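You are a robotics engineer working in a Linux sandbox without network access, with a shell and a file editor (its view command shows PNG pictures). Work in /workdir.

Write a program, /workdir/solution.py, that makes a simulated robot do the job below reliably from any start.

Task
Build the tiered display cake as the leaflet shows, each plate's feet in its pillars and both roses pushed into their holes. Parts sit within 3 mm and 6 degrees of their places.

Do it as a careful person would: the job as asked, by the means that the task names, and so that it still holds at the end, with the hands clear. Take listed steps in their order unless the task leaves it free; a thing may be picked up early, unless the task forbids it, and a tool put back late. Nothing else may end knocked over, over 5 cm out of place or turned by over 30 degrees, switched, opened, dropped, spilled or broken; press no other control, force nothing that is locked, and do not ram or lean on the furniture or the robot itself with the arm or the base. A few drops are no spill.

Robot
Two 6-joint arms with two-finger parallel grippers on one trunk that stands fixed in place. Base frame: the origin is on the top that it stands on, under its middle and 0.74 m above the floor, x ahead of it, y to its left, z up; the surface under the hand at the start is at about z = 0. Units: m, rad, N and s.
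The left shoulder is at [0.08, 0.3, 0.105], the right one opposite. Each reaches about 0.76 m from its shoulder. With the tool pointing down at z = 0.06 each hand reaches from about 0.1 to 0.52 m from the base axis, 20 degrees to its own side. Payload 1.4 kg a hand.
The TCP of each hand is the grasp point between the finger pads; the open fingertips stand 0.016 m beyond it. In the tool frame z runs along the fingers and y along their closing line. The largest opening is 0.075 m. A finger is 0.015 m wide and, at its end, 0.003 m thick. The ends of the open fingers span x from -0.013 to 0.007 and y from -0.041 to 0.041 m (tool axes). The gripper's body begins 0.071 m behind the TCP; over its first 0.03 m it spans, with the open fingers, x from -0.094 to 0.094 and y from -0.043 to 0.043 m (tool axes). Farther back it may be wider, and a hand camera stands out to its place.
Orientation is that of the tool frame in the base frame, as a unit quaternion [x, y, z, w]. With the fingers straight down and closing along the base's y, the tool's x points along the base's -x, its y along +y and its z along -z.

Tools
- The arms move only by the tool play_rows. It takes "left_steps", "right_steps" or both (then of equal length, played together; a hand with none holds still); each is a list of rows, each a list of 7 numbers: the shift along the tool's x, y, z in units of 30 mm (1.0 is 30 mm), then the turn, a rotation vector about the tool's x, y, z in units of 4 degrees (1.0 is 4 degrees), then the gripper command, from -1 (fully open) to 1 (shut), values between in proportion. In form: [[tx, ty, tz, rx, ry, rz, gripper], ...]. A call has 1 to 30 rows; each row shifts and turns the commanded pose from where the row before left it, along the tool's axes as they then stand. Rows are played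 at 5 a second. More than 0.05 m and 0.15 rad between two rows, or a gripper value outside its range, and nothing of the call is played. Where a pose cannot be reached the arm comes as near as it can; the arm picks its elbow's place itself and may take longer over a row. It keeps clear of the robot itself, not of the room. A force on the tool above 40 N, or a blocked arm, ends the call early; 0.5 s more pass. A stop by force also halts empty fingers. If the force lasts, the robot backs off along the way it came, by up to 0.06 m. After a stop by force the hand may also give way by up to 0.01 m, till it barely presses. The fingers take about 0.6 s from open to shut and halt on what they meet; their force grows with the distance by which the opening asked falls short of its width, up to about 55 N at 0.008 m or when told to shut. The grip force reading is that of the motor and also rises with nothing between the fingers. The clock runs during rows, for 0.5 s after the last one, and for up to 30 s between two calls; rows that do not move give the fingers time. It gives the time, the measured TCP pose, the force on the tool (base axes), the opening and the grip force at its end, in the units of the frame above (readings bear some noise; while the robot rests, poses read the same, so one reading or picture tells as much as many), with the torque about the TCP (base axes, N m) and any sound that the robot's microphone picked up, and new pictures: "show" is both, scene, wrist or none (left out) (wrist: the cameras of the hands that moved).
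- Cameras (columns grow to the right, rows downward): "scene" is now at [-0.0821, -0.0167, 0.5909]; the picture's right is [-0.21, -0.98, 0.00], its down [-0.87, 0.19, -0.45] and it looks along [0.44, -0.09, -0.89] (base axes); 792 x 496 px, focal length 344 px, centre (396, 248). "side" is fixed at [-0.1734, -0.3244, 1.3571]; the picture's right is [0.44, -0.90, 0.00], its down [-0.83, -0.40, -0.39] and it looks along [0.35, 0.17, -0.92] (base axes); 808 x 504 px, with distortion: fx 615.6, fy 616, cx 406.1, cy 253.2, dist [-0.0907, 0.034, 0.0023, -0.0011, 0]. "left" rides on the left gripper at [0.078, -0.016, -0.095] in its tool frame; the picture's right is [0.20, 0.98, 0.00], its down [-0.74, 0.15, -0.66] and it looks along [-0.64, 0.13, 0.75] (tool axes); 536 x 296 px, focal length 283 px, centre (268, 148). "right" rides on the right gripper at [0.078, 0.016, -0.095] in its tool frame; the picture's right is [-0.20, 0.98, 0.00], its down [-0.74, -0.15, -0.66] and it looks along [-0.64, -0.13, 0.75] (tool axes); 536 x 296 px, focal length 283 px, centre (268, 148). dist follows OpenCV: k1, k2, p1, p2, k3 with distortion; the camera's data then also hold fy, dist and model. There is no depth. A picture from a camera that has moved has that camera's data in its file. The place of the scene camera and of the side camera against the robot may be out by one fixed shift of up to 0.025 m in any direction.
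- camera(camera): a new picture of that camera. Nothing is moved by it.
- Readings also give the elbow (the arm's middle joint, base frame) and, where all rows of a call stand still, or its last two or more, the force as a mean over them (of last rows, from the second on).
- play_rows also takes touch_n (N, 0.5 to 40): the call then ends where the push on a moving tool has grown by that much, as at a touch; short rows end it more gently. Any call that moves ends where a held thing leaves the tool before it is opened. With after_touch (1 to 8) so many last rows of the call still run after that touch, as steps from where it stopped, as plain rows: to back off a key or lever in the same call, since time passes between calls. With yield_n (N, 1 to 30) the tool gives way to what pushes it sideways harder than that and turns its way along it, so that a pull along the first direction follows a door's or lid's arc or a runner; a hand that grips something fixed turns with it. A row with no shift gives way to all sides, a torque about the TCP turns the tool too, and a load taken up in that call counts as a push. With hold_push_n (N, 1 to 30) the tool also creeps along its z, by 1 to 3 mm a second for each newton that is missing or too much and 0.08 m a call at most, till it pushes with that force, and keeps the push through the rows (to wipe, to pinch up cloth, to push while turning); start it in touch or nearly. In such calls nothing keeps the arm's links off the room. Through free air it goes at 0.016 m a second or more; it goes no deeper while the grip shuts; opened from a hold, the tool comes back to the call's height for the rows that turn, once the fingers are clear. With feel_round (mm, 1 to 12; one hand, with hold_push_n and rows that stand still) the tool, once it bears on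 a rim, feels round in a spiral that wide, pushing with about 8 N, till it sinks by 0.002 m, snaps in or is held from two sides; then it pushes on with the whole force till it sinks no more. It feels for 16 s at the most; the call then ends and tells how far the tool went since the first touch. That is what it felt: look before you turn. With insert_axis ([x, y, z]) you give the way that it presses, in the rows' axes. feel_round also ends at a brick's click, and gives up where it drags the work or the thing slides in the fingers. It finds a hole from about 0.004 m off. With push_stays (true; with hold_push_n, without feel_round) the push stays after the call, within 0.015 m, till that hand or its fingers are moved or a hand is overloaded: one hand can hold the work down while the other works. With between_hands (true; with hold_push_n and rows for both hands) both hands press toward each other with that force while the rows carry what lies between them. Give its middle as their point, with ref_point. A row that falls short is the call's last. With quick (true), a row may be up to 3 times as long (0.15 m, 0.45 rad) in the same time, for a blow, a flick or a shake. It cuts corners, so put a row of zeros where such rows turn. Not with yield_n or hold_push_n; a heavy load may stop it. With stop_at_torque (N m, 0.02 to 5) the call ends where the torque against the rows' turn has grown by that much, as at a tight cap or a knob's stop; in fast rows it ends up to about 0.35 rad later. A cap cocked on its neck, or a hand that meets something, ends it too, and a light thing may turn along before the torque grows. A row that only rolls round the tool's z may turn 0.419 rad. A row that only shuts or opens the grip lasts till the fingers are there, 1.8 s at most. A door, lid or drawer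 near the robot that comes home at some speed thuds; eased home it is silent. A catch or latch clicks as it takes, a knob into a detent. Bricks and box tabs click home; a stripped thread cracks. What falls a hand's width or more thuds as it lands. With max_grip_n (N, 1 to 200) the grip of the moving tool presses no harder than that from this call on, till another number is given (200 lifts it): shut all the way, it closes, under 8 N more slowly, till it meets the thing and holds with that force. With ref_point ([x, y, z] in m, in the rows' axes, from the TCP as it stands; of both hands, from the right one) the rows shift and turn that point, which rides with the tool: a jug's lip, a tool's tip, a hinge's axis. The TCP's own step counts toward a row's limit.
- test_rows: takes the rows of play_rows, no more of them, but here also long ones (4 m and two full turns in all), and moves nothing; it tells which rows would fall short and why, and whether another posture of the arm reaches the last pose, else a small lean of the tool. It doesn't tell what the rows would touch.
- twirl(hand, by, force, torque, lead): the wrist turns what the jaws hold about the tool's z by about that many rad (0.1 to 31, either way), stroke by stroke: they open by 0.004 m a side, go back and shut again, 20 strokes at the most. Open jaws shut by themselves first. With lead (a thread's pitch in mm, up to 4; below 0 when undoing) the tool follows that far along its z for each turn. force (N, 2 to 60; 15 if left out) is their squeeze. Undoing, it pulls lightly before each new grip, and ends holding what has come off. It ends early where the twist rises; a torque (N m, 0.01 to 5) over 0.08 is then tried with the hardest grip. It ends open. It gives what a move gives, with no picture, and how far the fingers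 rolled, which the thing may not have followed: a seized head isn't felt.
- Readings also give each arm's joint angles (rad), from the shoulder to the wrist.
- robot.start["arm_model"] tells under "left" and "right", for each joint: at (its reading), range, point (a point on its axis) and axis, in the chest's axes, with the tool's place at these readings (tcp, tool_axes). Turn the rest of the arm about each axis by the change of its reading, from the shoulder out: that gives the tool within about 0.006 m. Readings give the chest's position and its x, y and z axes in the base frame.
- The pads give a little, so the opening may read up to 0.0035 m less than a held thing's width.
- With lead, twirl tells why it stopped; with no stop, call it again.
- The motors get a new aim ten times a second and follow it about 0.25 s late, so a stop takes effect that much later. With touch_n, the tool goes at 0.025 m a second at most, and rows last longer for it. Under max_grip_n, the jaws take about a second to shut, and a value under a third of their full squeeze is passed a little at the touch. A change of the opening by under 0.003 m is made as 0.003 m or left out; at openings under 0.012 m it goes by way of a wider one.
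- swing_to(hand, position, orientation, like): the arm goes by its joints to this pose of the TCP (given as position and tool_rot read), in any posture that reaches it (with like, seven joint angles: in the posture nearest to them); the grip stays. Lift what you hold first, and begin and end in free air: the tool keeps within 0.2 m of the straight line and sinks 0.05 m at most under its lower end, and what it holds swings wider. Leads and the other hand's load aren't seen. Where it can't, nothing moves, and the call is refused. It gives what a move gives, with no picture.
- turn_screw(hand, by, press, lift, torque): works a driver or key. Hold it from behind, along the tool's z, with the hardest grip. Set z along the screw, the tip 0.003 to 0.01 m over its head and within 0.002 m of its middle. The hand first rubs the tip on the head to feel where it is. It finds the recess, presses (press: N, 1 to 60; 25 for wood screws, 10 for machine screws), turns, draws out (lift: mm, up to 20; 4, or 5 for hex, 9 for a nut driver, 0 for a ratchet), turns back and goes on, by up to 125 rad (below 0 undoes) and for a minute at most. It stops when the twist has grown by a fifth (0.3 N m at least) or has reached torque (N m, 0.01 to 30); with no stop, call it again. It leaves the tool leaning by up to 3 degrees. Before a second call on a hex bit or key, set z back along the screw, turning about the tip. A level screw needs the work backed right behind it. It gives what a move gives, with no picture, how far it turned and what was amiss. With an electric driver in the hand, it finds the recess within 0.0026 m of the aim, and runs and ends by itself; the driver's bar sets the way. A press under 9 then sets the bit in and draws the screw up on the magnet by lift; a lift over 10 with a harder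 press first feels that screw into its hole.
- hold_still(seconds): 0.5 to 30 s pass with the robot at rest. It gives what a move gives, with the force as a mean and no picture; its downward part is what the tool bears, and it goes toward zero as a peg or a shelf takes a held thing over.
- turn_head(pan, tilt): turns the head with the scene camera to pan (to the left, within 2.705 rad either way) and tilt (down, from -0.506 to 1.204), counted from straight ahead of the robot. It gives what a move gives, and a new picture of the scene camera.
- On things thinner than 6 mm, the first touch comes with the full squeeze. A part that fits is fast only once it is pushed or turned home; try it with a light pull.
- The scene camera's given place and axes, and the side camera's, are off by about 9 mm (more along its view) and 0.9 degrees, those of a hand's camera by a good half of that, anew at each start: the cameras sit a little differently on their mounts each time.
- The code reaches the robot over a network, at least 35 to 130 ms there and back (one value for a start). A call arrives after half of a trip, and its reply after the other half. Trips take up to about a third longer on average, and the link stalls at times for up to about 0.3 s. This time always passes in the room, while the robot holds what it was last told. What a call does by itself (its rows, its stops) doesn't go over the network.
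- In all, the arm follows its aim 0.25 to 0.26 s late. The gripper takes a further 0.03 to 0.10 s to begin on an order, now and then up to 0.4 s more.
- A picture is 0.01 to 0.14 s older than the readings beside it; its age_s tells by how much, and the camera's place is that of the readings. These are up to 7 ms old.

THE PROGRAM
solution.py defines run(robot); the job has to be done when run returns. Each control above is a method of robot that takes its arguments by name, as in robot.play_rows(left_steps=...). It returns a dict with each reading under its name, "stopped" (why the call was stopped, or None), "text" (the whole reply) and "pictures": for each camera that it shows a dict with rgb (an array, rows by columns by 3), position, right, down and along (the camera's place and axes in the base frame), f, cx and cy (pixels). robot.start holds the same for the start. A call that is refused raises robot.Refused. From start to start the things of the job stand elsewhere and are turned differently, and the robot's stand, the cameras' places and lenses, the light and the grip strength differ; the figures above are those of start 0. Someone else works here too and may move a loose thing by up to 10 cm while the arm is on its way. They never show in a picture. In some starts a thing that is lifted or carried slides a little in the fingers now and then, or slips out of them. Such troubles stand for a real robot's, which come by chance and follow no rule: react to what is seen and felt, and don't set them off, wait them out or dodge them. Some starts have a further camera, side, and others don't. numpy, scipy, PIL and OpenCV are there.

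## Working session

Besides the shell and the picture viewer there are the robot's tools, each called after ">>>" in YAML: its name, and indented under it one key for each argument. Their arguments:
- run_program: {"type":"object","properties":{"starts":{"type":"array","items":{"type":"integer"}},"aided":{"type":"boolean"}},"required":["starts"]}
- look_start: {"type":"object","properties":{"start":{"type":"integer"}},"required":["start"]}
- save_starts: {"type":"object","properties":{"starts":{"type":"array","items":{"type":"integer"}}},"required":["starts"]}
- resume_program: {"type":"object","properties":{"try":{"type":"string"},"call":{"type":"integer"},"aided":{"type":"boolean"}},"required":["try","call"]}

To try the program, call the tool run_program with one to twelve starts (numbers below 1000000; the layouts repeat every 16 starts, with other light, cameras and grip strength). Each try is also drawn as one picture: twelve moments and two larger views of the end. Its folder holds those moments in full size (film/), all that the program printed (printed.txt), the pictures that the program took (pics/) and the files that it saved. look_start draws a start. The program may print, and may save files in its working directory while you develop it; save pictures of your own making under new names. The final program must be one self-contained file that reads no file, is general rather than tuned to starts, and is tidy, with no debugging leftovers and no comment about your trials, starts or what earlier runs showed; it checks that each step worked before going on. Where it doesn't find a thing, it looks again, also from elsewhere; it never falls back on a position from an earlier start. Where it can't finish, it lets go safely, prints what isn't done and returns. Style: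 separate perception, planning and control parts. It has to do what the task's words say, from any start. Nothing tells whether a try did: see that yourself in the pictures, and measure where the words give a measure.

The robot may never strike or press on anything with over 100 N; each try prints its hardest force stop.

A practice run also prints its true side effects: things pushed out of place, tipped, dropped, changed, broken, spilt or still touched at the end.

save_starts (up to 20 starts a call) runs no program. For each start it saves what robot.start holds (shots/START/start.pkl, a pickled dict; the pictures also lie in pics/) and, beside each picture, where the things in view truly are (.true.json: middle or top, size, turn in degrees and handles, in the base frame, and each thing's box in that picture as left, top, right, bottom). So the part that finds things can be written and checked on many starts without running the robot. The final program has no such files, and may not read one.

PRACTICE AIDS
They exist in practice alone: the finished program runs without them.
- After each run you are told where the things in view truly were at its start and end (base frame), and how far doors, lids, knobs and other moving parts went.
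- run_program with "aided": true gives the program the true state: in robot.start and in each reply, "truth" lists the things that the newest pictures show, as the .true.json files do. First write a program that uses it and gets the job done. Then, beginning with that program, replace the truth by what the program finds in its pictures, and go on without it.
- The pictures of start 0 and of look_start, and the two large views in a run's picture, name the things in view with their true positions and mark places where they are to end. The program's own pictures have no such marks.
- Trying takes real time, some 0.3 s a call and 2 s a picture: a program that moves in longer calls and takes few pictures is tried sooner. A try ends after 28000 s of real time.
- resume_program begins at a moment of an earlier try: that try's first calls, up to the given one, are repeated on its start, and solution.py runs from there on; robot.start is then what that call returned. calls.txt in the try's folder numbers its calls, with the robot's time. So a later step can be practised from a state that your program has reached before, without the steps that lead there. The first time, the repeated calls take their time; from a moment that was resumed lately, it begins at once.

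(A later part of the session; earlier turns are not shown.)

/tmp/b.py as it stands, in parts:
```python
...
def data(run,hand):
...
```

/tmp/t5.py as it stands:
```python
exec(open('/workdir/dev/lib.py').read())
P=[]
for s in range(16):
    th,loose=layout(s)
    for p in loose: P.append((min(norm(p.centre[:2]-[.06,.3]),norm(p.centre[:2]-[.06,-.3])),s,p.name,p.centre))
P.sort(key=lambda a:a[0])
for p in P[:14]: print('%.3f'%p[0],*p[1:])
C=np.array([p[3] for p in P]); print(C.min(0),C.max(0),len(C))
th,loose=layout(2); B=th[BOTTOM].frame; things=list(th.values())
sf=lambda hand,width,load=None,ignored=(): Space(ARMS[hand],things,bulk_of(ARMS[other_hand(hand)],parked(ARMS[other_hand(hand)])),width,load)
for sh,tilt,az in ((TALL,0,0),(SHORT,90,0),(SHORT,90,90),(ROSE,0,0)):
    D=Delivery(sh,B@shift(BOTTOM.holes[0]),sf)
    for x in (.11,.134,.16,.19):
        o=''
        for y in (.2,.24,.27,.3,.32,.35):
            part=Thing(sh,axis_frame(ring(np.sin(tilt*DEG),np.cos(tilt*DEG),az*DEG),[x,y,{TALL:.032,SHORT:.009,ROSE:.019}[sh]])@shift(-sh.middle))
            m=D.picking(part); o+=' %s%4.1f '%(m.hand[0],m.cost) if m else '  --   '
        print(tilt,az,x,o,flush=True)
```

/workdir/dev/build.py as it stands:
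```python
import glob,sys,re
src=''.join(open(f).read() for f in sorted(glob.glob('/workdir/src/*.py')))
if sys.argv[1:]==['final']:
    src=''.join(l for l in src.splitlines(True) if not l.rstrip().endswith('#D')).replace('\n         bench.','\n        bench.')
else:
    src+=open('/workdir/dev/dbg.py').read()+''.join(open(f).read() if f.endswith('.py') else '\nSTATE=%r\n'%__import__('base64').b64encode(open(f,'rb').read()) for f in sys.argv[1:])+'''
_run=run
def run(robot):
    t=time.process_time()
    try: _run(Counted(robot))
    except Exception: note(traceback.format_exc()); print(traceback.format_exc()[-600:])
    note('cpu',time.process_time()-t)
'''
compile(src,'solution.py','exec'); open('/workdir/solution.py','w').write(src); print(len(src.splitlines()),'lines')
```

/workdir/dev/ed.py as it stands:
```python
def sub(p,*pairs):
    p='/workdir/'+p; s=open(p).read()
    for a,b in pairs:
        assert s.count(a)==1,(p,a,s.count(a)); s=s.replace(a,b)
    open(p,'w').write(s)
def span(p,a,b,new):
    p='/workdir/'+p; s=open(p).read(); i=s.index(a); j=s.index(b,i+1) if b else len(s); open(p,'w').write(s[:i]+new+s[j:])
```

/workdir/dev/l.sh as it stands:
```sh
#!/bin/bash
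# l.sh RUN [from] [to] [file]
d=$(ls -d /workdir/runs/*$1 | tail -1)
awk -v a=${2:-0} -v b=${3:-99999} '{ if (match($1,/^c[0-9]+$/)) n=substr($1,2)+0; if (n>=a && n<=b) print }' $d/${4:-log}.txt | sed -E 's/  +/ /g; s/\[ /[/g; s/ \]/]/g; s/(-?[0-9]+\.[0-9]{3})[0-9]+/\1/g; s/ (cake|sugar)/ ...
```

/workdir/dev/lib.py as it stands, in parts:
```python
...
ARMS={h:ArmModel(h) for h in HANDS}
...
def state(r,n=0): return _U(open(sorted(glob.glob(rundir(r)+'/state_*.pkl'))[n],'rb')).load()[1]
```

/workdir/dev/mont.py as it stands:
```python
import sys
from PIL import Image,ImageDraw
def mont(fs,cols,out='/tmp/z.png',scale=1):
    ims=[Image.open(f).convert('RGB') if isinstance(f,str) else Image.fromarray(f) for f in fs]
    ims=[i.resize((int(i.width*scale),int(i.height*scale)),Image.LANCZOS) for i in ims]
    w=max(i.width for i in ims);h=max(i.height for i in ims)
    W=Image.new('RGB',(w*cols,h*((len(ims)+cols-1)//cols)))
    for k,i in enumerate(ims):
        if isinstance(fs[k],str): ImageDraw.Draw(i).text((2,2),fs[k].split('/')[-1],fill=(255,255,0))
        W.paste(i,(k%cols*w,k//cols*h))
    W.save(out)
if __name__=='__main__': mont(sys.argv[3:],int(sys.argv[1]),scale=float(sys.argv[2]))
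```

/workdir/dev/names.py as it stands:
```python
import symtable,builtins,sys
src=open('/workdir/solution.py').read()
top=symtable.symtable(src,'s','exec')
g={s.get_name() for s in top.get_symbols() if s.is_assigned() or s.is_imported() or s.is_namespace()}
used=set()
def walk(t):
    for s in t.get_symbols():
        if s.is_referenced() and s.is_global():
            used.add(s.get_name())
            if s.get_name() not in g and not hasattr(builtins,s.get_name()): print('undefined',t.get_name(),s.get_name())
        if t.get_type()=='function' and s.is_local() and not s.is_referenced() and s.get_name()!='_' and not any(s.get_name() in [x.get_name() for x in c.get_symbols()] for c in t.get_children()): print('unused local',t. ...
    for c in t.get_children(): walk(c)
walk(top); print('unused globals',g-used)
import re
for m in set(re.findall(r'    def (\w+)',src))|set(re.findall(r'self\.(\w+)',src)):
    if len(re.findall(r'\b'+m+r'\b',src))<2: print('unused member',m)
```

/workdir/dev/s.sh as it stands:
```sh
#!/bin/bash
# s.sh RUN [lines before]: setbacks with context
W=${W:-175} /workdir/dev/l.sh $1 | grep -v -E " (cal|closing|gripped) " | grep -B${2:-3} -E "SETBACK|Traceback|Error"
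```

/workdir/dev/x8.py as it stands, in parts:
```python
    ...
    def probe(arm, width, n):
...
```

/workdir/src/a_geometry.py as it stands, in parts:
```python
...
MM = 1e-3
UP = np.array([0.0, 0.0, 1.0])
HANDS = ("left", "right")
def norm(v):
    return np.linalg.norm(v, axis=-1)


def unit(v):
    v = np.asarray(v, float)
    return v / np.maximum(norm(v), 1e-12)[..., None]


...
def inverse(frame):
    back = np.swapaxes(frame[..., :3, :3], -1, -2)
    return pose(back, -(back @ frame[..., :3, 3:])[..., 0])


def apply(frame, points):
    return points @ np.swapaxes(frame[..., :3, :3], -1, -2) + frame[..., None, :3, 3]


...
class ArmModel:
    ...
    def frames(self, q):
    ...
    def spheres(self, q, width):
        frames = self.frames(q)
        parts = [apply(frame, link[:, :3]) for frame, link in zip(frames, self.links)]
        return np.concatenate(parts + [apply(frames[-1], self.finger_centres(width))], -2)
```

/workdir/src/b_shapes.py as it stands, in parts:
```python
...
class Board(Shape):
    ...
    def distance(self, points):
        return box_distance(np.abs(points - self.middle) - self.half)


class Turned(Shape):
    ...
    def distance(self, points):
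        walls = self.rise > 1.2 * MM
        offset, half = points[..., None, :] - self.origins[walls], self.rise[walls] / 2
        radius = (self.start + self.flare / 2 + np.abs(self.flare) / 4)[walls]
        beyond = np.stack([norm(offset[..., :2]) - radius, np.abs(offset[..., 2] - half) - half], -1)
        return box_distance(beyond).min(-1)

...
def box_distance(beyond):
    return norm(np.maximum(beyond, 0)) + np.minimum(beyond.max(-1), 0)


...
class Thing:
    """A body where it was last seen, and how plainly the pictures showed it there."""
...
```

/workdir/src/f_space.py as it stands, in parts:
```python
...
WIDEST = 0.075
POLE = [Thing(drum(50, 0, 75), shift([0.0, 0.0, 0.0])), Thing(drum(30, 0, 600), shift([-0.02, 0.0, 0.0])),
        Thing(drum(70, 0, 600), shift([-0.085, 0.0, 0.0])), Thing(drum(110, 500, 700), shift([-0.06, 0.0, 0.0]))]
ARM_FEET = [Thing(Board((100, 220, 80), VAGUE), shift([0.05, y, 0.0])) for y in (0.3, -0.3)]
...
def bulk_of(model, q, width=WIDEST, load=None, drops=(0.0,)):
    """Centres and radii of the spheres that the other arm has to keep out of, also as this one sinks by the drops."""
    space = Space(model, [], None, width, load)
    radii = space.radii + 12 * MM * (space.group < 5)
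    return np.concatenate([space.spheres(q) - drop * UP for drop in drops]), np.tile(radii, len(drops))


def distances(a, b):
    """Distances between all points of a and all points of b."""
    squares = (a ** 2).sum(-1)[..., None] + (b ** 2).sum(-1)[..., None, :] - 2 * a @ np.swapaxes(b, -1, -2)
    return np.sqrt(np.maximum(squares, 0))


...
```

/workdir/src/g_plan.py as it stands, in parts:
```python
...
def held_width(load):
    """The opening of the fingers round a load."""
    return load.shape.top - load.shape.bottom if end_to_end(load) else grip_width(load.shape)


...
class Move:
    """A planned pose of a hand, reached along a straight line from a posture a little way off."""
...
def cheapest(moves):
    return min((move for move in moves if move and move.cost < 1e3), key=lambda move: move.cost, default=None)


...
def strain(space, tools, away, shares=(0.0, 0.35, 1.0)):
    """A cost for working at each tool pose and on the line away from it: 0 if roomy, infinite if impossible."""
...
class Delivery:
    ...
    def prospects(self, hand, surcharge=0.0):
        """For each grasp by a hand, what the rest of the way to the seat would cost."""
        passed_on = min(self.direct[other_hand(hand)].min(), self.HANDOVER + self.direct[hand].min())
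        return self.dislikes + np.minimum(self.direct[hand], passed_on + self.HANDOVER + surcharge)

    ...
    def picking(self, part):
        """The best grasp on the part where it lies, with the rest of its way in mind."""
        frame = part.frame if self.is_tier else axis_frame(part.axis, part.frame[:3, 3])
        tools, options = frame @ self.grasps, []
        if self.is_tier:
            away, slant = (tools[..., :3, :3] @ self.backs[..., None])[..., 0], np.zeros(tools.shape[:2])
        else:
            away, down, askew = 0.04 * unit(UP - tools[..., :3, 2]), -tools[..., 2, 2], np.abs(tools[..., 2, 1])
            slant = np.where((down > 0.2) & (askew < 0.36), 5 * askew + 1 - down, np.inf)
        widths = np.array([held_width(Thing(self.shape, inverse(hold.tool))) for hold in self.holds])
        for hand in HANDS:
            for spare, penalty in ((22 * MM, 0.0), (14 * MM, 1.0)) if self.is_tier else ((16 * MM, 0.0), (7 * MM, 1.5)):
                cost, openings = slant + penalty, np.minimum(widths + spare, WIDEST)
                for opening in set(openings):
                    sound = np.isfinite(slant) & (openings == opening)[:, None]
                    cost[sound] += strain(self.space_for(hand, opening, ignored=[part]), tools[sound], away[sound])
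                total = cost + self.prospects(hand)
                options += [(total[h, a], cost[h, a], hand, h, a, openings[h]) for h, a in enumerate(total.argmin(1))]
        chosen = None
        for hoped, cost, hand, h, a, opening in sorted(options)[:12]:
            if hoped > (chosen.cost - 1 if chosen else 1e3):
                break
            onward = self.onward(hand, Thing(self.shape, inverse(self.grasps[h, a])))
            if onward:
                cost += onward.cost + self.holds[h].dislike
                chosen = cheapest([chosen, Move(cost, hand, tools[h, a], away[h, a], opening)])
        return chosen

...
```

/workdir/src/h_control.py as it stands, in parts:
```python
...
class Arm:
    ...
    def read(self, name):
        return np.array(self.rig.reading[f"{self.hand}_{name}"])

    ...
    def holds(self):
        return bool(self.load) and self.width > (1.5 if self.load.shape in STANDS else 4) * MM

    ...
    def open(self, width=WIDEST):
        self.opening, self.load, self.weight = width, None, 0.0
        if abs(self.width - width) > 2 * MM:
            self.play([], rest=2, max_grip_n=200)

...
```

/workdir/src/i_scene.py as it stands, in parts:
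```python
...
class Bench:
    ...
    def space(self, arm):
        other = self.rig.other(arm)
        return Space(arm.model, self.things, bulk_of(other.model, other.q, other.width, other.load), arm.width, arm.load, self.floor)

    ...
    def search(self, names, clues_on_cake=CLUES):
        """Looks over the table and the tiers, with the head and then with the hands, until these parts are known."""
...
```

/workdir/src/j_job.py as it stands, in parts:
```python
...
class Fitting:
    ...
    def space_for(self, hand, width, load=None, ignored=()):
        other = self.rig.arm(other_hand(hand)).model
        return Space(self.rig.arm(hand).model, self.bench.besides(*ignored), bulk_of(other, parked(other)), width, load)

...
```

```bash
cd /workdir && cat > /tmp/t6.py <<'EOF'
exec(open('/workdir/dev/lib.py').read())
import re
P=pickle.load(open('/workdir/runs/029_start2/probe.pkl','rb'))
free=[];hit=[];why=Counter()
for hand,w,q,oq,text in P:
    m=re.search(r'\(row (\d+): ([^;]*); short by (\S+) m',text); A=ARMS[hand]
    why[hand,m[2] if m else text[:40]]+=1
    k=int(m[1])-4 if m else len(q)
    if m and 'meet' not in m[2] or k<1: continue
    def local(qq):
        waist=ARMS['left'].frames(qq if hand=='left' else oq)[0]
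        return apply(inverse(waist),A.spheres(qq,w)),A.spheres(qq,w)
    free.append((hand,w,q[k-1],oq))
    if m: hit.append((hand,w,q[k-1],oq))
print(why)
def gaps(hand,w,q,oq):
    A=ARMS[hand]; a=A.spheres(q,w); b=ARMS['left'].spheres(q if hand=='left' else oq,.075); L=ARMS['left']
    D=distances(a,b)-L.radii-A.radii[:,None]
    if hand=='left': D[A.group<3]=9; D[:,L.group>1]=9
    i,j=np.unravel_index(D.argmin(),D.shape); f=ARM_FEET[0]; F=(f.shape.distance(f.local(a))-A.radii)[A.group>2].min()
    return round(D.min()*1e3),'%d.%d-%d.%d'%(A.group[i],i-np.argmax(A.group==A.group[i]),L.group[j],j-np.argmax(L.group==L.group[j])),round(F*1e3),((a[i]-[.06,.3,0])*1e3).round()
if __name__=='__main__':
  for h in HANDS:
    G=sorted((gaps(*x) for x in hit if x[0]==h),key=lambda g:g[0])
    print(h,[g[0] for g in G])
    for g in G[:5]+G[-8:]: print('   ',*g)
EOF
python3 /tmp/t6.py
```

```text
Counter({('left', "the arm would meet the robot's body"): 95, ('right', 'the arm would meet the other arm'): 54, ('right', "the arm would meet the robot's body"): 45, ('left', 'every row is in reach'): 5, ('right', 'every row is in reach'): 1})
left [-19, -18, -18, -17, -17, -15, -14, -13, -13, -13, -13, -13, -12, -12, -12, -12, -11, -11, -11, -11, -10, -10, -10, -10, -10, -9, -9, -9, -9, -8, -8, -7, -7, -7, -7, -7, -7, -6, -6, -6, -6, -5, -4, -4, -4, -4, -4, -4, -3, -3, -3, -3, -2, -2, -1, -1, -1, -1, -1, 0, 0, 0, 0, 0, 0, 0, 0, 0, 0, 0, 1, 1, 1, 2, 2, 2, 2, 3, 3, 3, 4, 4, 6, 8, 14, 15, 16, 20, 21, 21, 21, 24, 36, 39, 40]
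    -19 4.21-1.1 28 [ 67.  -0. 196.]
    -18 4.21-1.1 1 [ 34. -20. 219.]
    -18 4.21-1.1 44 [-10.  16. 206.]
    -17 4.21-1.1 22 [ 82.   9. 191.]
    -17 4.21-1.1 -3 [ 12. -15. 203.]
    20 5.17-0.1 4 [ 68. -70. 106.]
    21 4.22-0.1 -7 [-58. -84. 130.]
    21 4.22-1.0 -1 [-26. -91. 180.]
    21 5.23-0.1 -10 [ 69.  75. 102.]
    24 5.23-0.1 -8 [  21. -103.  111.]
    36 5.28-0.1 -3 [ 44. -92.  56.]
    39 5.23-0.1 3 [  16. -120.   98.]
    40 5.19-0.1 2 [ 79. -89. 120.]
right [-14, -11, -9, -9, -8, -7, -6, -6, -6, -6, -5, -5, -5, -5, -5, -4, -4, -4, -4, -4, -4, -3, -3, -3, -3, -3, -3, -2, -2, -2, -2, -2, -1, -1, -1, -1, -1, -1, -1, 0, 0, 0, 0, 1, 1, 1, 1, 1, 1, 2, 2, 2, 2, 2, 3, 4, 4, 5, 5, 6, 8, 8, 10, 10, 10, 11, 13, 13, 18, 21, 21, 22, 25, 26, 26, 27, 27, 28, 29, 29, 34, 37, 37, 40, 41, 41, 42, 43, 46, 46, 48, 49, 49, 50, 50, 50, 58, 65, 68]
    -14 5.25-0.1 10 [ 13. -43. 106.]
    -11 5.0-0.1 -2 [ 13. -48. 103.]
    -9 5.5-0.1 -19 [ 15. -50. 103.]
    -9 5.1-0.1 11 [ 52. -18.  72.]
    -8 4.22-1.1 9 [-20. -59. 170.]
    49 5.43-0.1 -4 [  14. -109.  142.]
    49 3.1-1.2 -1 [  13. -138.  212.]
    50 5.0-0.1 -6 [ 36. -99.  57.]
    50 5.0-0.1 -9 [  35. -100.   60.]
    50 5.19-0.1 -1 [ 74. -94. 129.]
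    58 5.1-0.0 -7 [  23. -105.   26.]
    65 5.1-0.0 3 [   8. -114.   31.]
    68 5.5-0.1 8 [  20. -121.   53.]
```

View /workdir/runs/029_start2/film.png

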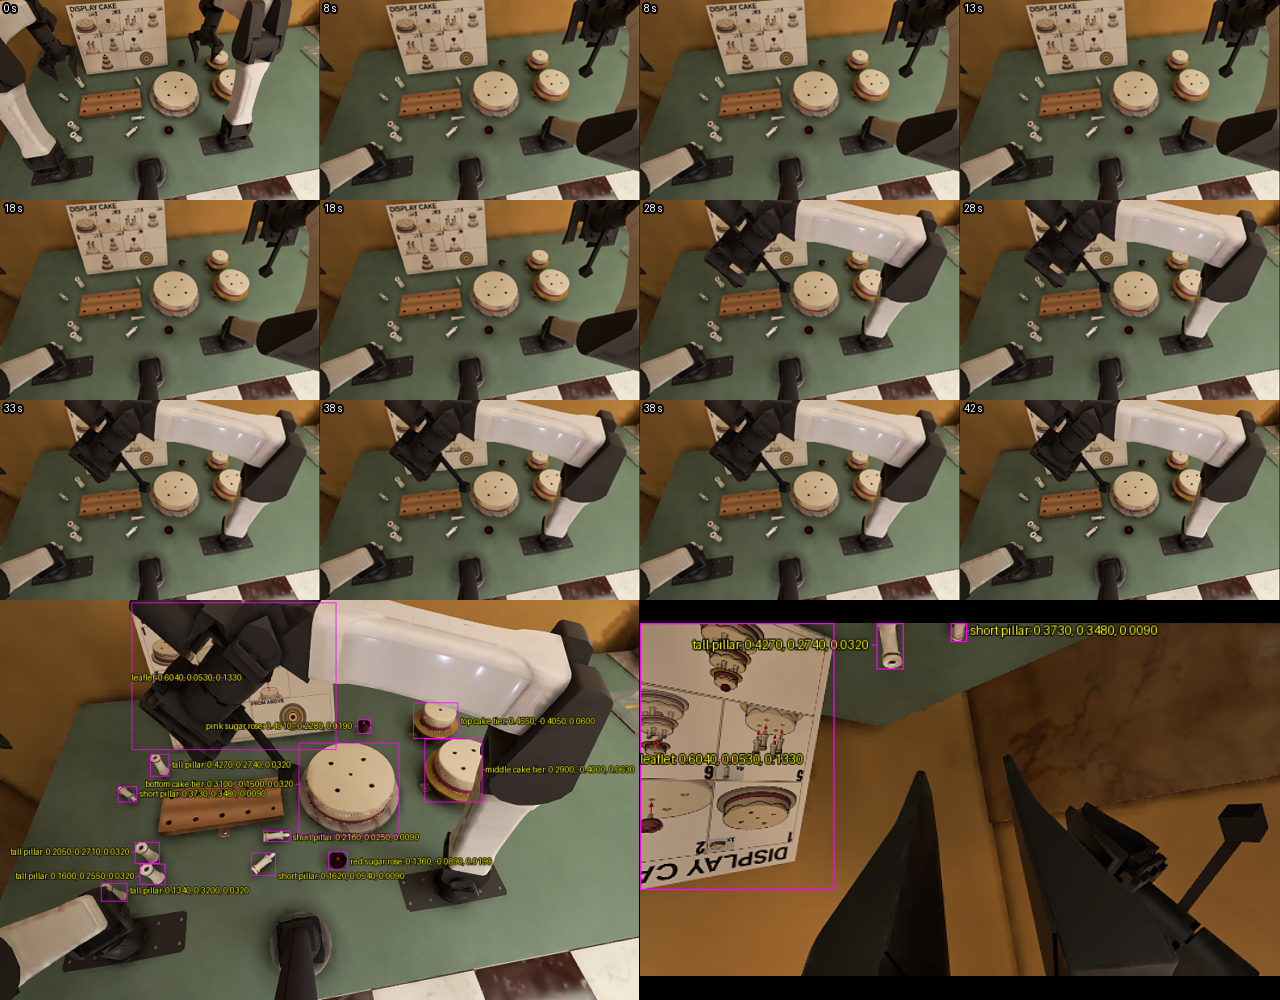

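```bash
cd /workdir && cat > /tmp/t7.py <<'EOF'
__name__='x'
exec(open('/tmp/t6.py').read())
L=ARMS['left']; data=[]
for hand,w,q,oq,text in P:
    m=re.search(r'\(row (\d+): ([^;]*); short by (\S+) m',text); A=ARMS[hand]
    if not m: continue
    k=int(m[1])-4
    if k<1: continue
    qq=(q[k-1]+q[k])/2; lq=qq if hand=='left' else oq; a=A.spheres(qq,w); sel=A.group>2
    b=L.spheres(lq,.075)
    upper=(distances(a[sel],b[L.group==1])-L.radii[L.group==1]-A.radii[sel,None]).min()
    rest=(distances(a,b[L.group>1])-L.radii[L.group>1]-A.radii[:,None]).min() if hand=='right' else 1
    pole=min((f.shape.distance(f.local(a))-A.radii)[A.group>0].min() for f in POLE)
    data.append((a[sel]-[.06,.3,0],apply(inverse(L.frames(lq)[0]),a[sel]),A.radii[sel],upper,rest,pole,hand,m[2],A.group[sel]))
def parts(x,d):
    a,wl,r=d[:3]; x=x*MM
    plate=(box_distance(np.abs(a-[x[0],0,0])-x[1:4])-r).min()
    base=(box_distance(np.abs(a-[x[4],0,0])-[x[5],x[6],.06])-r).min()
    waist=(box_distance(np.abs(wl-[x[7],0,x[8]])-x[9:12])-r).min()
    return np.array([plate,base,waist,d[3]+x[12],d[4]+x[12],d[5]+x[13]])*1e3
x0=np.array([0,50,110,30, 0,45,45, 10,-10,50,50,45, 8,10.])
for sc in (8,3):
    s=least_squares(lambda x:np.r_[[parts(x,d).min() for d in data],(x-x0)*.02],x0,loss='cauchy',f_scale=sc); x0=s.x
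print(s.x.round()); R=np.array([parts(s.x,d) for d in data])
for k in range(6):
    sel=R.argmin(1)==k; print(k,np.sort(R[sel,k]).round().astype(int),Counter((d[6],d[7][-9:]) for d,t in zip(data,sel) if t))
EOF
python3 /tmp/t7.py
```

```text
Counter({('left', "the arm would meet the robot's body"): 95, ('right', 'the arm would meet the other arm'): 54, ('right', "the arm would meet the robot's body"): 45, ('left', 'every row is in reach'): 5, ('right', 'every row is in reach'): 1})
[-13.  37. 110.  59.  -2.  43.  94.  -0.   1.  59.  52.  30.  14.  10.]
0 [-4 -3 -3 -2 -1 -1 -1 -1 -1  0  0  0  0  0  0  0  0  0  1  1  1  1  1  4  4  5  6  6] Counter({('right', "ot's body"): 18, ('left', "ot's body"): 10})
1 [-12  -6  -6  -6  -5  -4  -3  -3  -3  -2  -2  -2  -2  -2  -2  -2  -2  -1  -1  -1  -1  -1  -1  -1  -1  -1   0   0   0   0   0   0   0   0   0   1   1   1   1   1   1   1   1   2   2   2   2   2   3
   3   3   3   3   4   4   4   4   4   5   5   7   8   8   8] Counter({('left', "ot's body"): 27, ('right', "ot's body"): 24, ('right', 'other arm'): 13})
2 [-16 -16 -14 -13 -12 -11 -11 -11 -10  -9  -9  -8  -6  -6  -6  -6  -6  -5  -5  -5  -4  -4  -4  -4  -3  -3  -3  -2  -2  -2  -2  -2  -2  -2  -2  -2  -2  -2  -2  -1  -1   0   0   0   0   0   0   1   1
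   1   2   2   2   2   2   3   3   3   3   3   4   4   4   4   4   5   5   5   5   5   6   6   6   6   6   7   7   7   7   8   8   8   9  10  11] Counter({('left', "ot's body"): 41, ('right', 'other arm'): 41, ('right', "ot's body"): 3})
3 [-7 -5 -5 -5 -5 -2 -1  0  0  0  1  1  2  2  3  4  5] Counter({('left', "ot's body"): 17})
4 [] Counter()
5 [] Counter()
```

```bash
cd /workdir && cat >> /tmp/t7.py <<'EOF'
print('---- other arm only')
D=[d for d in data if d[7]=='the other arm']
def p2(x,d):
    a,wl,r=d[:3]; x=x*MM
    cyl=box_distance(np.c_[norm(wl[:,::2]-x[0:2])-x[2],np.abs(wl[:,1])-x[3]])-r
    col=box_distance(np.c_[norm(wl[:,:2])-x[4],wl[:,2]-x[5]])-r
    return np.array([cyl.min(),col.min(),d[3]+x[6],d[4]+x[6]])*1e3
x0=np.array([20,0,40,50,45,-20,10.])
s=least_squares(lambda x:np.r_[[p2(x,d).min() for d in D],(x-x0)*.02],x0,loss='cauchy',f_scale=3)
print(s.x.round()); R=np.array([p2(s.x,d) for d in D])
for k in range(4): print(k,np.sort(R[R.argmin(1)==k,k]).round().astype(int))
X2=s.x
print('---- body, right')
D=[d for d in data if d[7]!='the other arm' and d[6]=='right']
def p3(x,d):
    a,wl,r=d[:3]; x=x*MM
    return np.array([(box_distance(np.abs(a)-x[0:3])-r).min(),d[5]+x[3]])*1e3
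x0=np.array([40,110,60,0.])
s=least_squares(lambda x:np.r_[[p3(x,d).min() for d in D],(x-x0)*.02],x0,loss='cauchy',f_scale=3)
print(s.x.round()); R=np.array([p3(s.x,d) for d in D])
for k in range(2): print(k,np.sort(R[R.argmin(1)==k,k]).round().astype(int))
print('--- left')
D=[d for d in data if d[6]=='left']; R=np.array([np.r_[p2(X2,d),p3(s.x,d)] for d in D])
for k in range(6): print(k,np.sort(R[R.argmin(1)==k,k]).round().astype(int))
EOF
python3 /tmp/t7.py | sed -n '/----/,$p'
```

```text
---- other arm only
[ 20.   0.  40.  50.  45. -20.  10.]Traceback (most recent call last):
  File "/tmp/t7.py", line 37, in <module>
    for k in range(4): print(k,np.sort(R[R.argmin(1)==k,k]).round().astype(int))
                                         ~~~~~~~~^^^
numpy.exceptions.AxisError: axis 1 is out of bounds for array of dimension 1
```

```bash
cd /workdir && sed -i "s/d\[7\]=='the other arm'/'other' in d[7]/; s/d\[7\]!='the other arm'/'other' not in d[7]/" /tmp/t7.py && python3 /tmp/t7.py | sed -n '/----/,$p'
```

```text
---- other arm only
[ 14.  -9.  18.  59.  54. -17.   2.]
0 [-5 -4 -4 -4 -4 -4 -2 -2 -2 -2 -2 -2 -2 -2 -1 -1 -1 -1 -1 -1 -1 -1  0  0  0  0  0  1  1  2  2  2  2  2  3  3  3  3  4  4  5  6  6  6]
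1 [-2 -2 -1  1  2  3]
2 [-8 -1  1  2]
3 []
---- body, right
[ 41. 105.  58.   0.]
0 [-6 -6 -6 -6 -5 -5 -4 -4 -4 -4 -4 -2 -2 -2 -2 -2 -1 -1  0  0  0  0  0  0  0  0  0  1  1  1  1  2  2  3  3  3  3  4  4  4  4  5  5  5 10]
1 []
--- left
0 [ 2  5  5 16]
1 [-9 -6 -2 -1  1  1  2  3  3  5  5  6  7  8 10 11 15 16 16 17 18 21 22 25 25]
2 [-19 -17 -17 -17 -17 -14 -13 -13 -13 -12 -12 -12 -12 -11 -11 -11 -11 -10 -10 -10 -10  -9  -8  -8  -8  -8  -7  -6  -6  -6  -3  -1   2   3]
3 []
4 [-10  -5  -5  -4  -4  -4  -4  -4  -3  -2  -1   0   0   1   1   1   1   1   1   2   3   4   4   5   6   7   8  10  11  12  13  14]
5 []
```

```bash
cd /workdir && cat > /tmp/t8.py <<'EOF'
__name__='x'
exec(open('/tmp/t6.py').read())
def setup(sph):
    for A in ARMS.values():
        A.links[0]=MM*np.array(sph,float)
        A.radii=np.concatenate([s[:,3] for s in A.links]+[A.FINGER[:,2]]*2); A.group=np.repeat(np.arange(6),[len(s) for s in A.links]+[2*len(A.FINGER)])
for sph in ([(0,0,-70,48),(10,0,-10,55)],[(0,0,-70,48),(0,0,-38,52),(6,22,-8,43),(6,-22,-8,43)]):
  setup(sph)
  for h in HANDS:
    G=[gaps(*x) for x in hit if x[0]==h]
    G=sorted((min(g[0],g[2]),g[1] if g[0]<g[2] else 'feet',g[3].astype(int).tolist()) for g in G)
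    front=[g for g in G if g[2][0]>40 and '-0' in g[1]]
    print(h,'all',[g[0] for g in G[::6]],'front',[g[0] for g in front]); print('  ',G[-4:]); print('  ',front[-4:])
EOF
python3 /tmp/t8.py
```

```text
Counter({('left', "the arm would meet the robot's body"): 95, ('right', 'the arm would meet the other arm'): 54, ('right', "the arm would meet the robot's body"): 45, ('left', 'every row is in reach'): 5, ('right', 'every row is in reach'): 1})
left all [-19, -15, -13, -12, -11, -9, -8, -6, -3, -1, 0, 2, 3, 4, 7, 8] front [-4, -3, -3, 0, 0, 0, 0, 1, 2, 3, 3, 4, 6, 6, 6, 7, 7, 7, 7, 7, 7, 7, 8, 8, 9, 11]
   [(8, '5.40-0.1', [74, -26, 111]), (9, '5.19-0.1', [83, 10, 111]), (10, '5.19-0.1', [-13, 84, 107]), (11, '4.11-0.1', [80, 30, 117])]
   [(8, '5.23-0.1', [81, -21, 89]), (8, '5.40-0.1', [74, -26, 111]), (9, '5.19-0.1', [83, 10, 111]), (11, '4.11-0.1', [80, 30, 117])]
right all [-19, -14, -12, -10, -9, -8, -6, -5, -3, -2, -1, 0, 1, 3, 4, 5, 7] front [-2, 0, 1, 1, 2, 3, 4, 5, 5, 5, 6, 9]
   [(6, 'feet', [67, -35, 69]), (7, 'feet', [57, -56, 112]), (8, 'feet', [3, -119, 45]), (9, '5.8-0.1', [55, -42, 112])]
   [(5, '5.1-0.1', [59, -31, 101]), (5, '5.11-0.1', [63, -31, 88]), (6, '5.0-0.1', [42, -49, 94]), (9, '5.8-0.1', [55, -42, 112])]
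left all [-19, -15, -13, -12, -11, -9, -8, -6, -2, 0, 2, 3, 4, 9, 15, 19] front [-3, 0, 1, 3, 4, 5, 7, 7, 9, 10, 10, 11, 15, 15, 17, 17, 18, 19, 21, 22, 23, 25]
   [(21, '5.23-0.2', [81, 10, 105]), (22, '5.20-0.3', [81, -8, 119]), (23, '5.23-0.1', [81, -21, 89]), (25, '4.11-0.3', [80, 30, 117])]
   [(21, '5.23-0.2', [81, 10, 105]), (22, '5.20-0.3', [81, -8, 119]), (23, '5.23-0.1', [81, -21, 89]), (25, '4.11-0.3', [80, 30, 117])]
right all [-19, -16, -13, -11, -9, -9, -7, -6, -5, -4, -3, -2, -1, 0, 2, 3, 6] front [-4, -3, -3, -3, -2, -2, -1, 0, 0, 0, 2, 2, 3, 3, 4, 5, 5]
   [(5, 'feet', [47, -84, 54]), (6, 'feet', [50, -62, 50]), (6, 'feet', [68, -44, 85]), (8, 'feet', [20, -121, 53])]
   [(3, '5.11-0.3', [63, -31, 88]), (4, '5.14-0.3', [49, -46, 121]), (5, '5.23-0.3', [57, -56, 112]), (5, '5.32-0.3', [60, -39, 90])]
```

```bash
cd /workdir && cat > /tmp/e5.py <<'EOF'
exec(open('/workdir/dev/ed.py').read())
sub('src/f_space.py',('radii = space.radii + 12 * MM * (space.group < 5)','radii = space.radii + MM * np.array([6, 12, 12, 12, 12, 0, 0])[space.group]'))
span('src/g_plan.py','''        if self.is_tier:
            away, slant''','''        chosen = None''','''        fingers, askew = tools[..., :3, 2], np.abs(tools[..., 2, 1])
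        if self.is_tier:
            back, slant = (tools[..., :3, :3] @ self.backs[..., None])[..., 0], np.zeros(askew.shape)
            manners = [(22 * MM, back, 0.0), (14 * MM, back, 1.0)]
        else:
            slant = np.where((fingers[..., 2] < -0.2) & (askew < 0.36), 5 * askew + 1 + fingers[..., 2], np.inf)
            upward = 0.04 * unit(UP - fingers)
            manners = [(16 * MM, upward, 0.0), (7 * MM, upward, 1.5), (11 * MM, -0.04 * fingers, 1.0)]
        widths = np.array([held_width(Thing(self.shape, inverse(hold.tool))) for hold in self.holds])
        for hand in HANDS:
            for spare, away, penalty in manners:
                cost, openings = slant + penalty, np.minimum(widths + spare, WIDEST)
                for opening in set(openings):
                    sound = np.isfinite(slant) & (openings == opening)[:, None]
                    cost[sound] += strain(self.space_for(hand, opening, ignored=[part]), tools[sound], away[sound])
                total = cost + self.prospects(hand)
                options += [(total[h, a], Move(cost[h, a] + self.holds[h].dislike, hand, tools[h, a], away[h, a], openings[h]))
                            for h, a in enumerate(total.argmin(1))]
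''')
span('src/g_plan.py','''        for hoped, cost, hand, h, a, opening in''','''        return chosen''','''        for hoped, move in sorted(options, key=lambda option: option[0])[:12]:
            if hoped > (chosen.cost - 1 if chosen else 1e3):
                break
            onward = self.onward(move.hand, Thing(self.shape, inverse(move.tool) @ frame))
            if onward:
                chosen = cheapest([chosen, replace(move, cost=move.cost + onward.cost)])
''')
EOF
python3 /tmp/e5.py; cat > /tmp/t9.py <<'EOF'
exec(open('/workdir/dev/lib.py').read())
for r in ('028_start2','028_start0','028_start4','025_start12'):
    b=state(r)
    for a in b.rig.arms: print(r,a.hand,(apply(a.model.skew,a.model.base[None,:3,3])[0]-a.model.base[:3,3])*1e3,np.degrees(a.model.offsets))
EOF
python3 /tmp/t9.py; sed -i 's/for x in (.11,.134,.16,.19)/for x in (.11,.134,.15)/' /tmp/t5.py;  timeout 570 python3 /tmp/t5.py | tail -12
```

```text
028_start2 left [ 9.664  0.554 -4.806] [ 0.177  0.151  0.019  2.015 -1.301 -1.342]
028_start2 right [ 1.161 -1.776 -2.755] [-0.273  0.454 -0.127 -0.213  2.47  -0.041]
028_start0 left [-8.454  0.706 -1.306] [ 0.061  0.446 -0.15  -2.745  0.046 -2.443]
028_start0 right [-15.179   3.946   0.371] [-0.005 -0.192  0.268 -5.373 -0.249 -1.732]
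028_start4 left [15.126  3.863 -5.764] [-0.035  0.328  0.067  2.979 -0.613 -1.53 ]
028_start4 right [10.235 -0.641 -3.302] [-0.011  0.208  0.209  1.827 -0.241  2.281]
025_start12 left [-14.398   3.195  -1.325] [ 0.005 -0.037 -0.006 -3.762 -0.477 -3.686]
025_start12 right [10.447  2.404 -4.331] [ 0.055  0.337 -0.139  2.216 -1.403  0.883]
0 0 0.11  r 0.7  l21.5   --     --     --     --   
0 0 0.134  r 0.1  r 0.2  r 0.8  l 7.7  l 5.0  l 8.7 
0 0 0.15  r 0.1  r 0.2  r 0.4  l 2.9  l 3.6  r 3.8 
90 0 0.11  l 0.1  l 1.3  l 7.1  l17.7   --    l 9.8 
90 0 0.134  l 0.1  l 0.1  l 2.8  l13.8  l15.6  l 7.3 
90 0 0.15  l 0.1  l 0.1  l 2.8  l 5.7  l 2.9  l 1.9 
90 90 0.11  l 8.5  l16.9   --     --     --     --   
90 90 0.134  l 5.7  l 8.6  l 8.1  l 7.0  l 2.8  l 2.4 
90 90 0.15  l 4.9  l 6.4  l 6.4  l 0.6  l 0.5  l 0.2 
0 0 0.11  r 2.8  l 7.2   --     --     --     --   
0 0 0.134  r 2.8  r 2.8  l 5.9  l 7.4  l 7.0  l 6.0 
0 0 0.15  r 2.3  r 2.8  l 4.1  l 4.3  l 4.2  l 4.3 
```

```bash
cd /workdir && dev/s.sh 028_start0 5 | sed -n 8,22p; dev/s.sh 028_start4 7 | sed -n 9,18p; W=150 dev/l.sh 028_start4 | grep -B2 -A6 "get hold"; for r in 028_start0 028_start2 028_start4; do W=150 dev/l.sh $r | awk '/checkpoint/{on=($0 ~ /rose/)} on && /(check )/' | cut -c1-130 | awk 'NR%4==1||NR%4==0'; done
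```

```text
c500 checkpoint 8 short pillar 
c503 stock [<short pillar [.497 -.128 .011] tilt 91.4 az 89 s .76>] #141
c506 located <short pillar [.497 -.128 .011] tilt 91.4 az 89 s .76> <short pillar [.497 -.128 .010] tilt 91.7 az 89 s .65> TRUE short pillar [.495, -.13, .009] tilt 92 yaw -17
c506 pick right 1.82 .034 [.172 -.033 -.984] [-1. -. . .016 . .008] 
c511 hover <short pillar [.497 -.128 .010] tilt 91.9 az 89 s .37> .002 TRUE short pillar [.451, -.05, .009] tilt 92 yaw 173.0 #144
c511 SETBACK it is no longer where it was 
c516 stock [] #145
c516 SETBACK it is not where it was 
--
c690 anchor .639 [.818 1.245 -.578 -.158 .062 -.] 
c690 anchor .663 [.343 .326 -.387 -.252 -.179 .] 
c690 anchor .627 [.183 .368 .490 -.486 .090 .] 
c690 anchor .605 [.224 .768 -.062 -.403 .006 .] 
c690 check <red rose [.311 -.149 .250] tilt 2.5 az 156 s .54> [.802 1.070 2.451] TRUE red rose [.31, -.15, .25] tilt 3 yaw 7.0 [.53 .54 .62 .47] #192 #193 #194 #195
c690 SETBACK it does not sit in its place 
--
c298 pick right 7.46 .026 [.983 .173 -.053] [. .998 -.052 .074 -.002 .000] 
c303 hover < [.289 -.398 .062] tilt .1 az 2 s .76> .747 TRUE middle tier [.29, -.4, .063] tilt 0 yaw -90.0 #94
c311 onward left 4.19 True [.433 -.901 -.] [.400 .152 .139] 
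c323 held < [.336 .126 .157] tilt 3.2 az 100 s .63> [2.311 4.970 -.188 -2.911 -.951 .253] TRUE middle tier [.337, .126, .159] tilt 3 yaw .0 [.7 .56] #95 #96
c323 onward left 4.19 True [.433 -.901 -.] [.400 .152 .139] 
c333 held < [.333 .119 .158] tilt .3 az -36 s .65> [-.242 -.072 .070 .119 .215 -.155] TRUE middle tier [.333, .119, .16] tilt 0 yaw .0 [.72 .57] #97 #98
c339 held < [.335 .119 .158] tilt .2 az 73 s .62> [2.533 -.383 .067 -.360 -.201 .001] TRUE middle tier [.333, .119, .16] tilt 0 yaw .0 [.6 .63] #99 #100
c352 SETBACK the left hand did not get hold of it 
--
c350 closing [-.263 -.222 -.182 -.089 .382 -.245] 
c351 gripped .011 
c352 SETBACK the left hand did not get hold of it 
c353 onward left 4.34 True [.594 -.804 .] [.435 .250 .170] 
c363 held < [.399 .176 .189] tilt .2 az -79 s .57> [-3.666 .186 -.062 .201 -.166 -.220] TRUE middle tier [.401, .176, .19] tilt 0 yaw -35.0 [.7 .44] #
c368 held < [.402 .176 .189] tilt .4 az -5 s .57> [2.333 .503 .051 -.141 .360 .249] TRUE middle tier [.401, .176, .19] tilt 0 yaw -35.0 [.47 .72] #103
c381 closing [.452 -.012 .770 -.170 -.096 -.191] 
c382 gripped .003 
c386 onward left 0 False [-.308 -.951 -.001] [.389 -.132 .115] 
c127 check <pink rose [.312 -.150 .070] tilt 2.9 az -70 s .64> [.639 .563 2.941] TRUE pink rose [.31, -.151, .07] tilt 3 yaw 136.0
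c155 check <pink rose [.312 -.149 .069] tilt 1.0 az -18 s .63> [.401 .020 1.043] TRUE pink rose [.31, -.15, .07] tilt 1 yaw 136.0 
c685 check <red rose [.311 -.149 .250] tilt 4.0 az 42 s .49> [1.111 .386 3.972] TRUE red rose [.31, -.15, .25] tilt 3 yaw 7.0 [.56
c710 check <red rose [.311 -.149 .250] tilt 1.3 az -99 s .56> [.463 .647 1.282] TRUE red rose [.311, -.15, .25] tilt 2 yaw 7.0 [.5
c144 check <pink rose [.309 -.150 .069] tilt 1.7 az -31 s .60> [.727 -.021 1.728] TRUE pink rose [.31, -.15, .07] tilt 1 yaw 93.0 
c179 check <pink rose [.309 -.149 .069] tilt .4 az -171 s .70> [.579 .189 .350] TRUE pink rose [.31, -.15, .07] tilt 1 yaw 93.0 [.
c104 check <pink rose [.309 -.149 .07] tilt 1.2 az 66 s .66> [.645 .209 1.213] TRUE pink rose [.31, -.15, .07] tilt 1 yaw -95.0 [.
c132 check <pink rose [.309 -.149 .069] tilt 1.2 az -76 s .77> [.308 -.089 1.247] TRUE pink rose [.309, -.15, .07] tilt 2 yaw -96.
c661 check <red rose [.309 -.150 .250] tilt .2 az -48 s .63> [.520 .546 .187] TRUE red rose [.309, -.15, .25] tilt 3 yaw 146.0 [.5
c689 check <red rose [.309 -.149 .25] tilt .4 az 84 s .66> [.280 .242 .402] TRUE red rose [.31, -.15, .25] tilt 2 yaw 146.0 [.66] 
```

```bash
cd /workdir && python3 dev/build.py && python3 dev/names.py | grep -E "undefined|unused (globals|member)"
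```

```text
2297 lines
undefined restore STATE
unused globals {'TRUTH', 'os'}
unused member persistent_load
unused member persistent_id
unused member __getattr__
```

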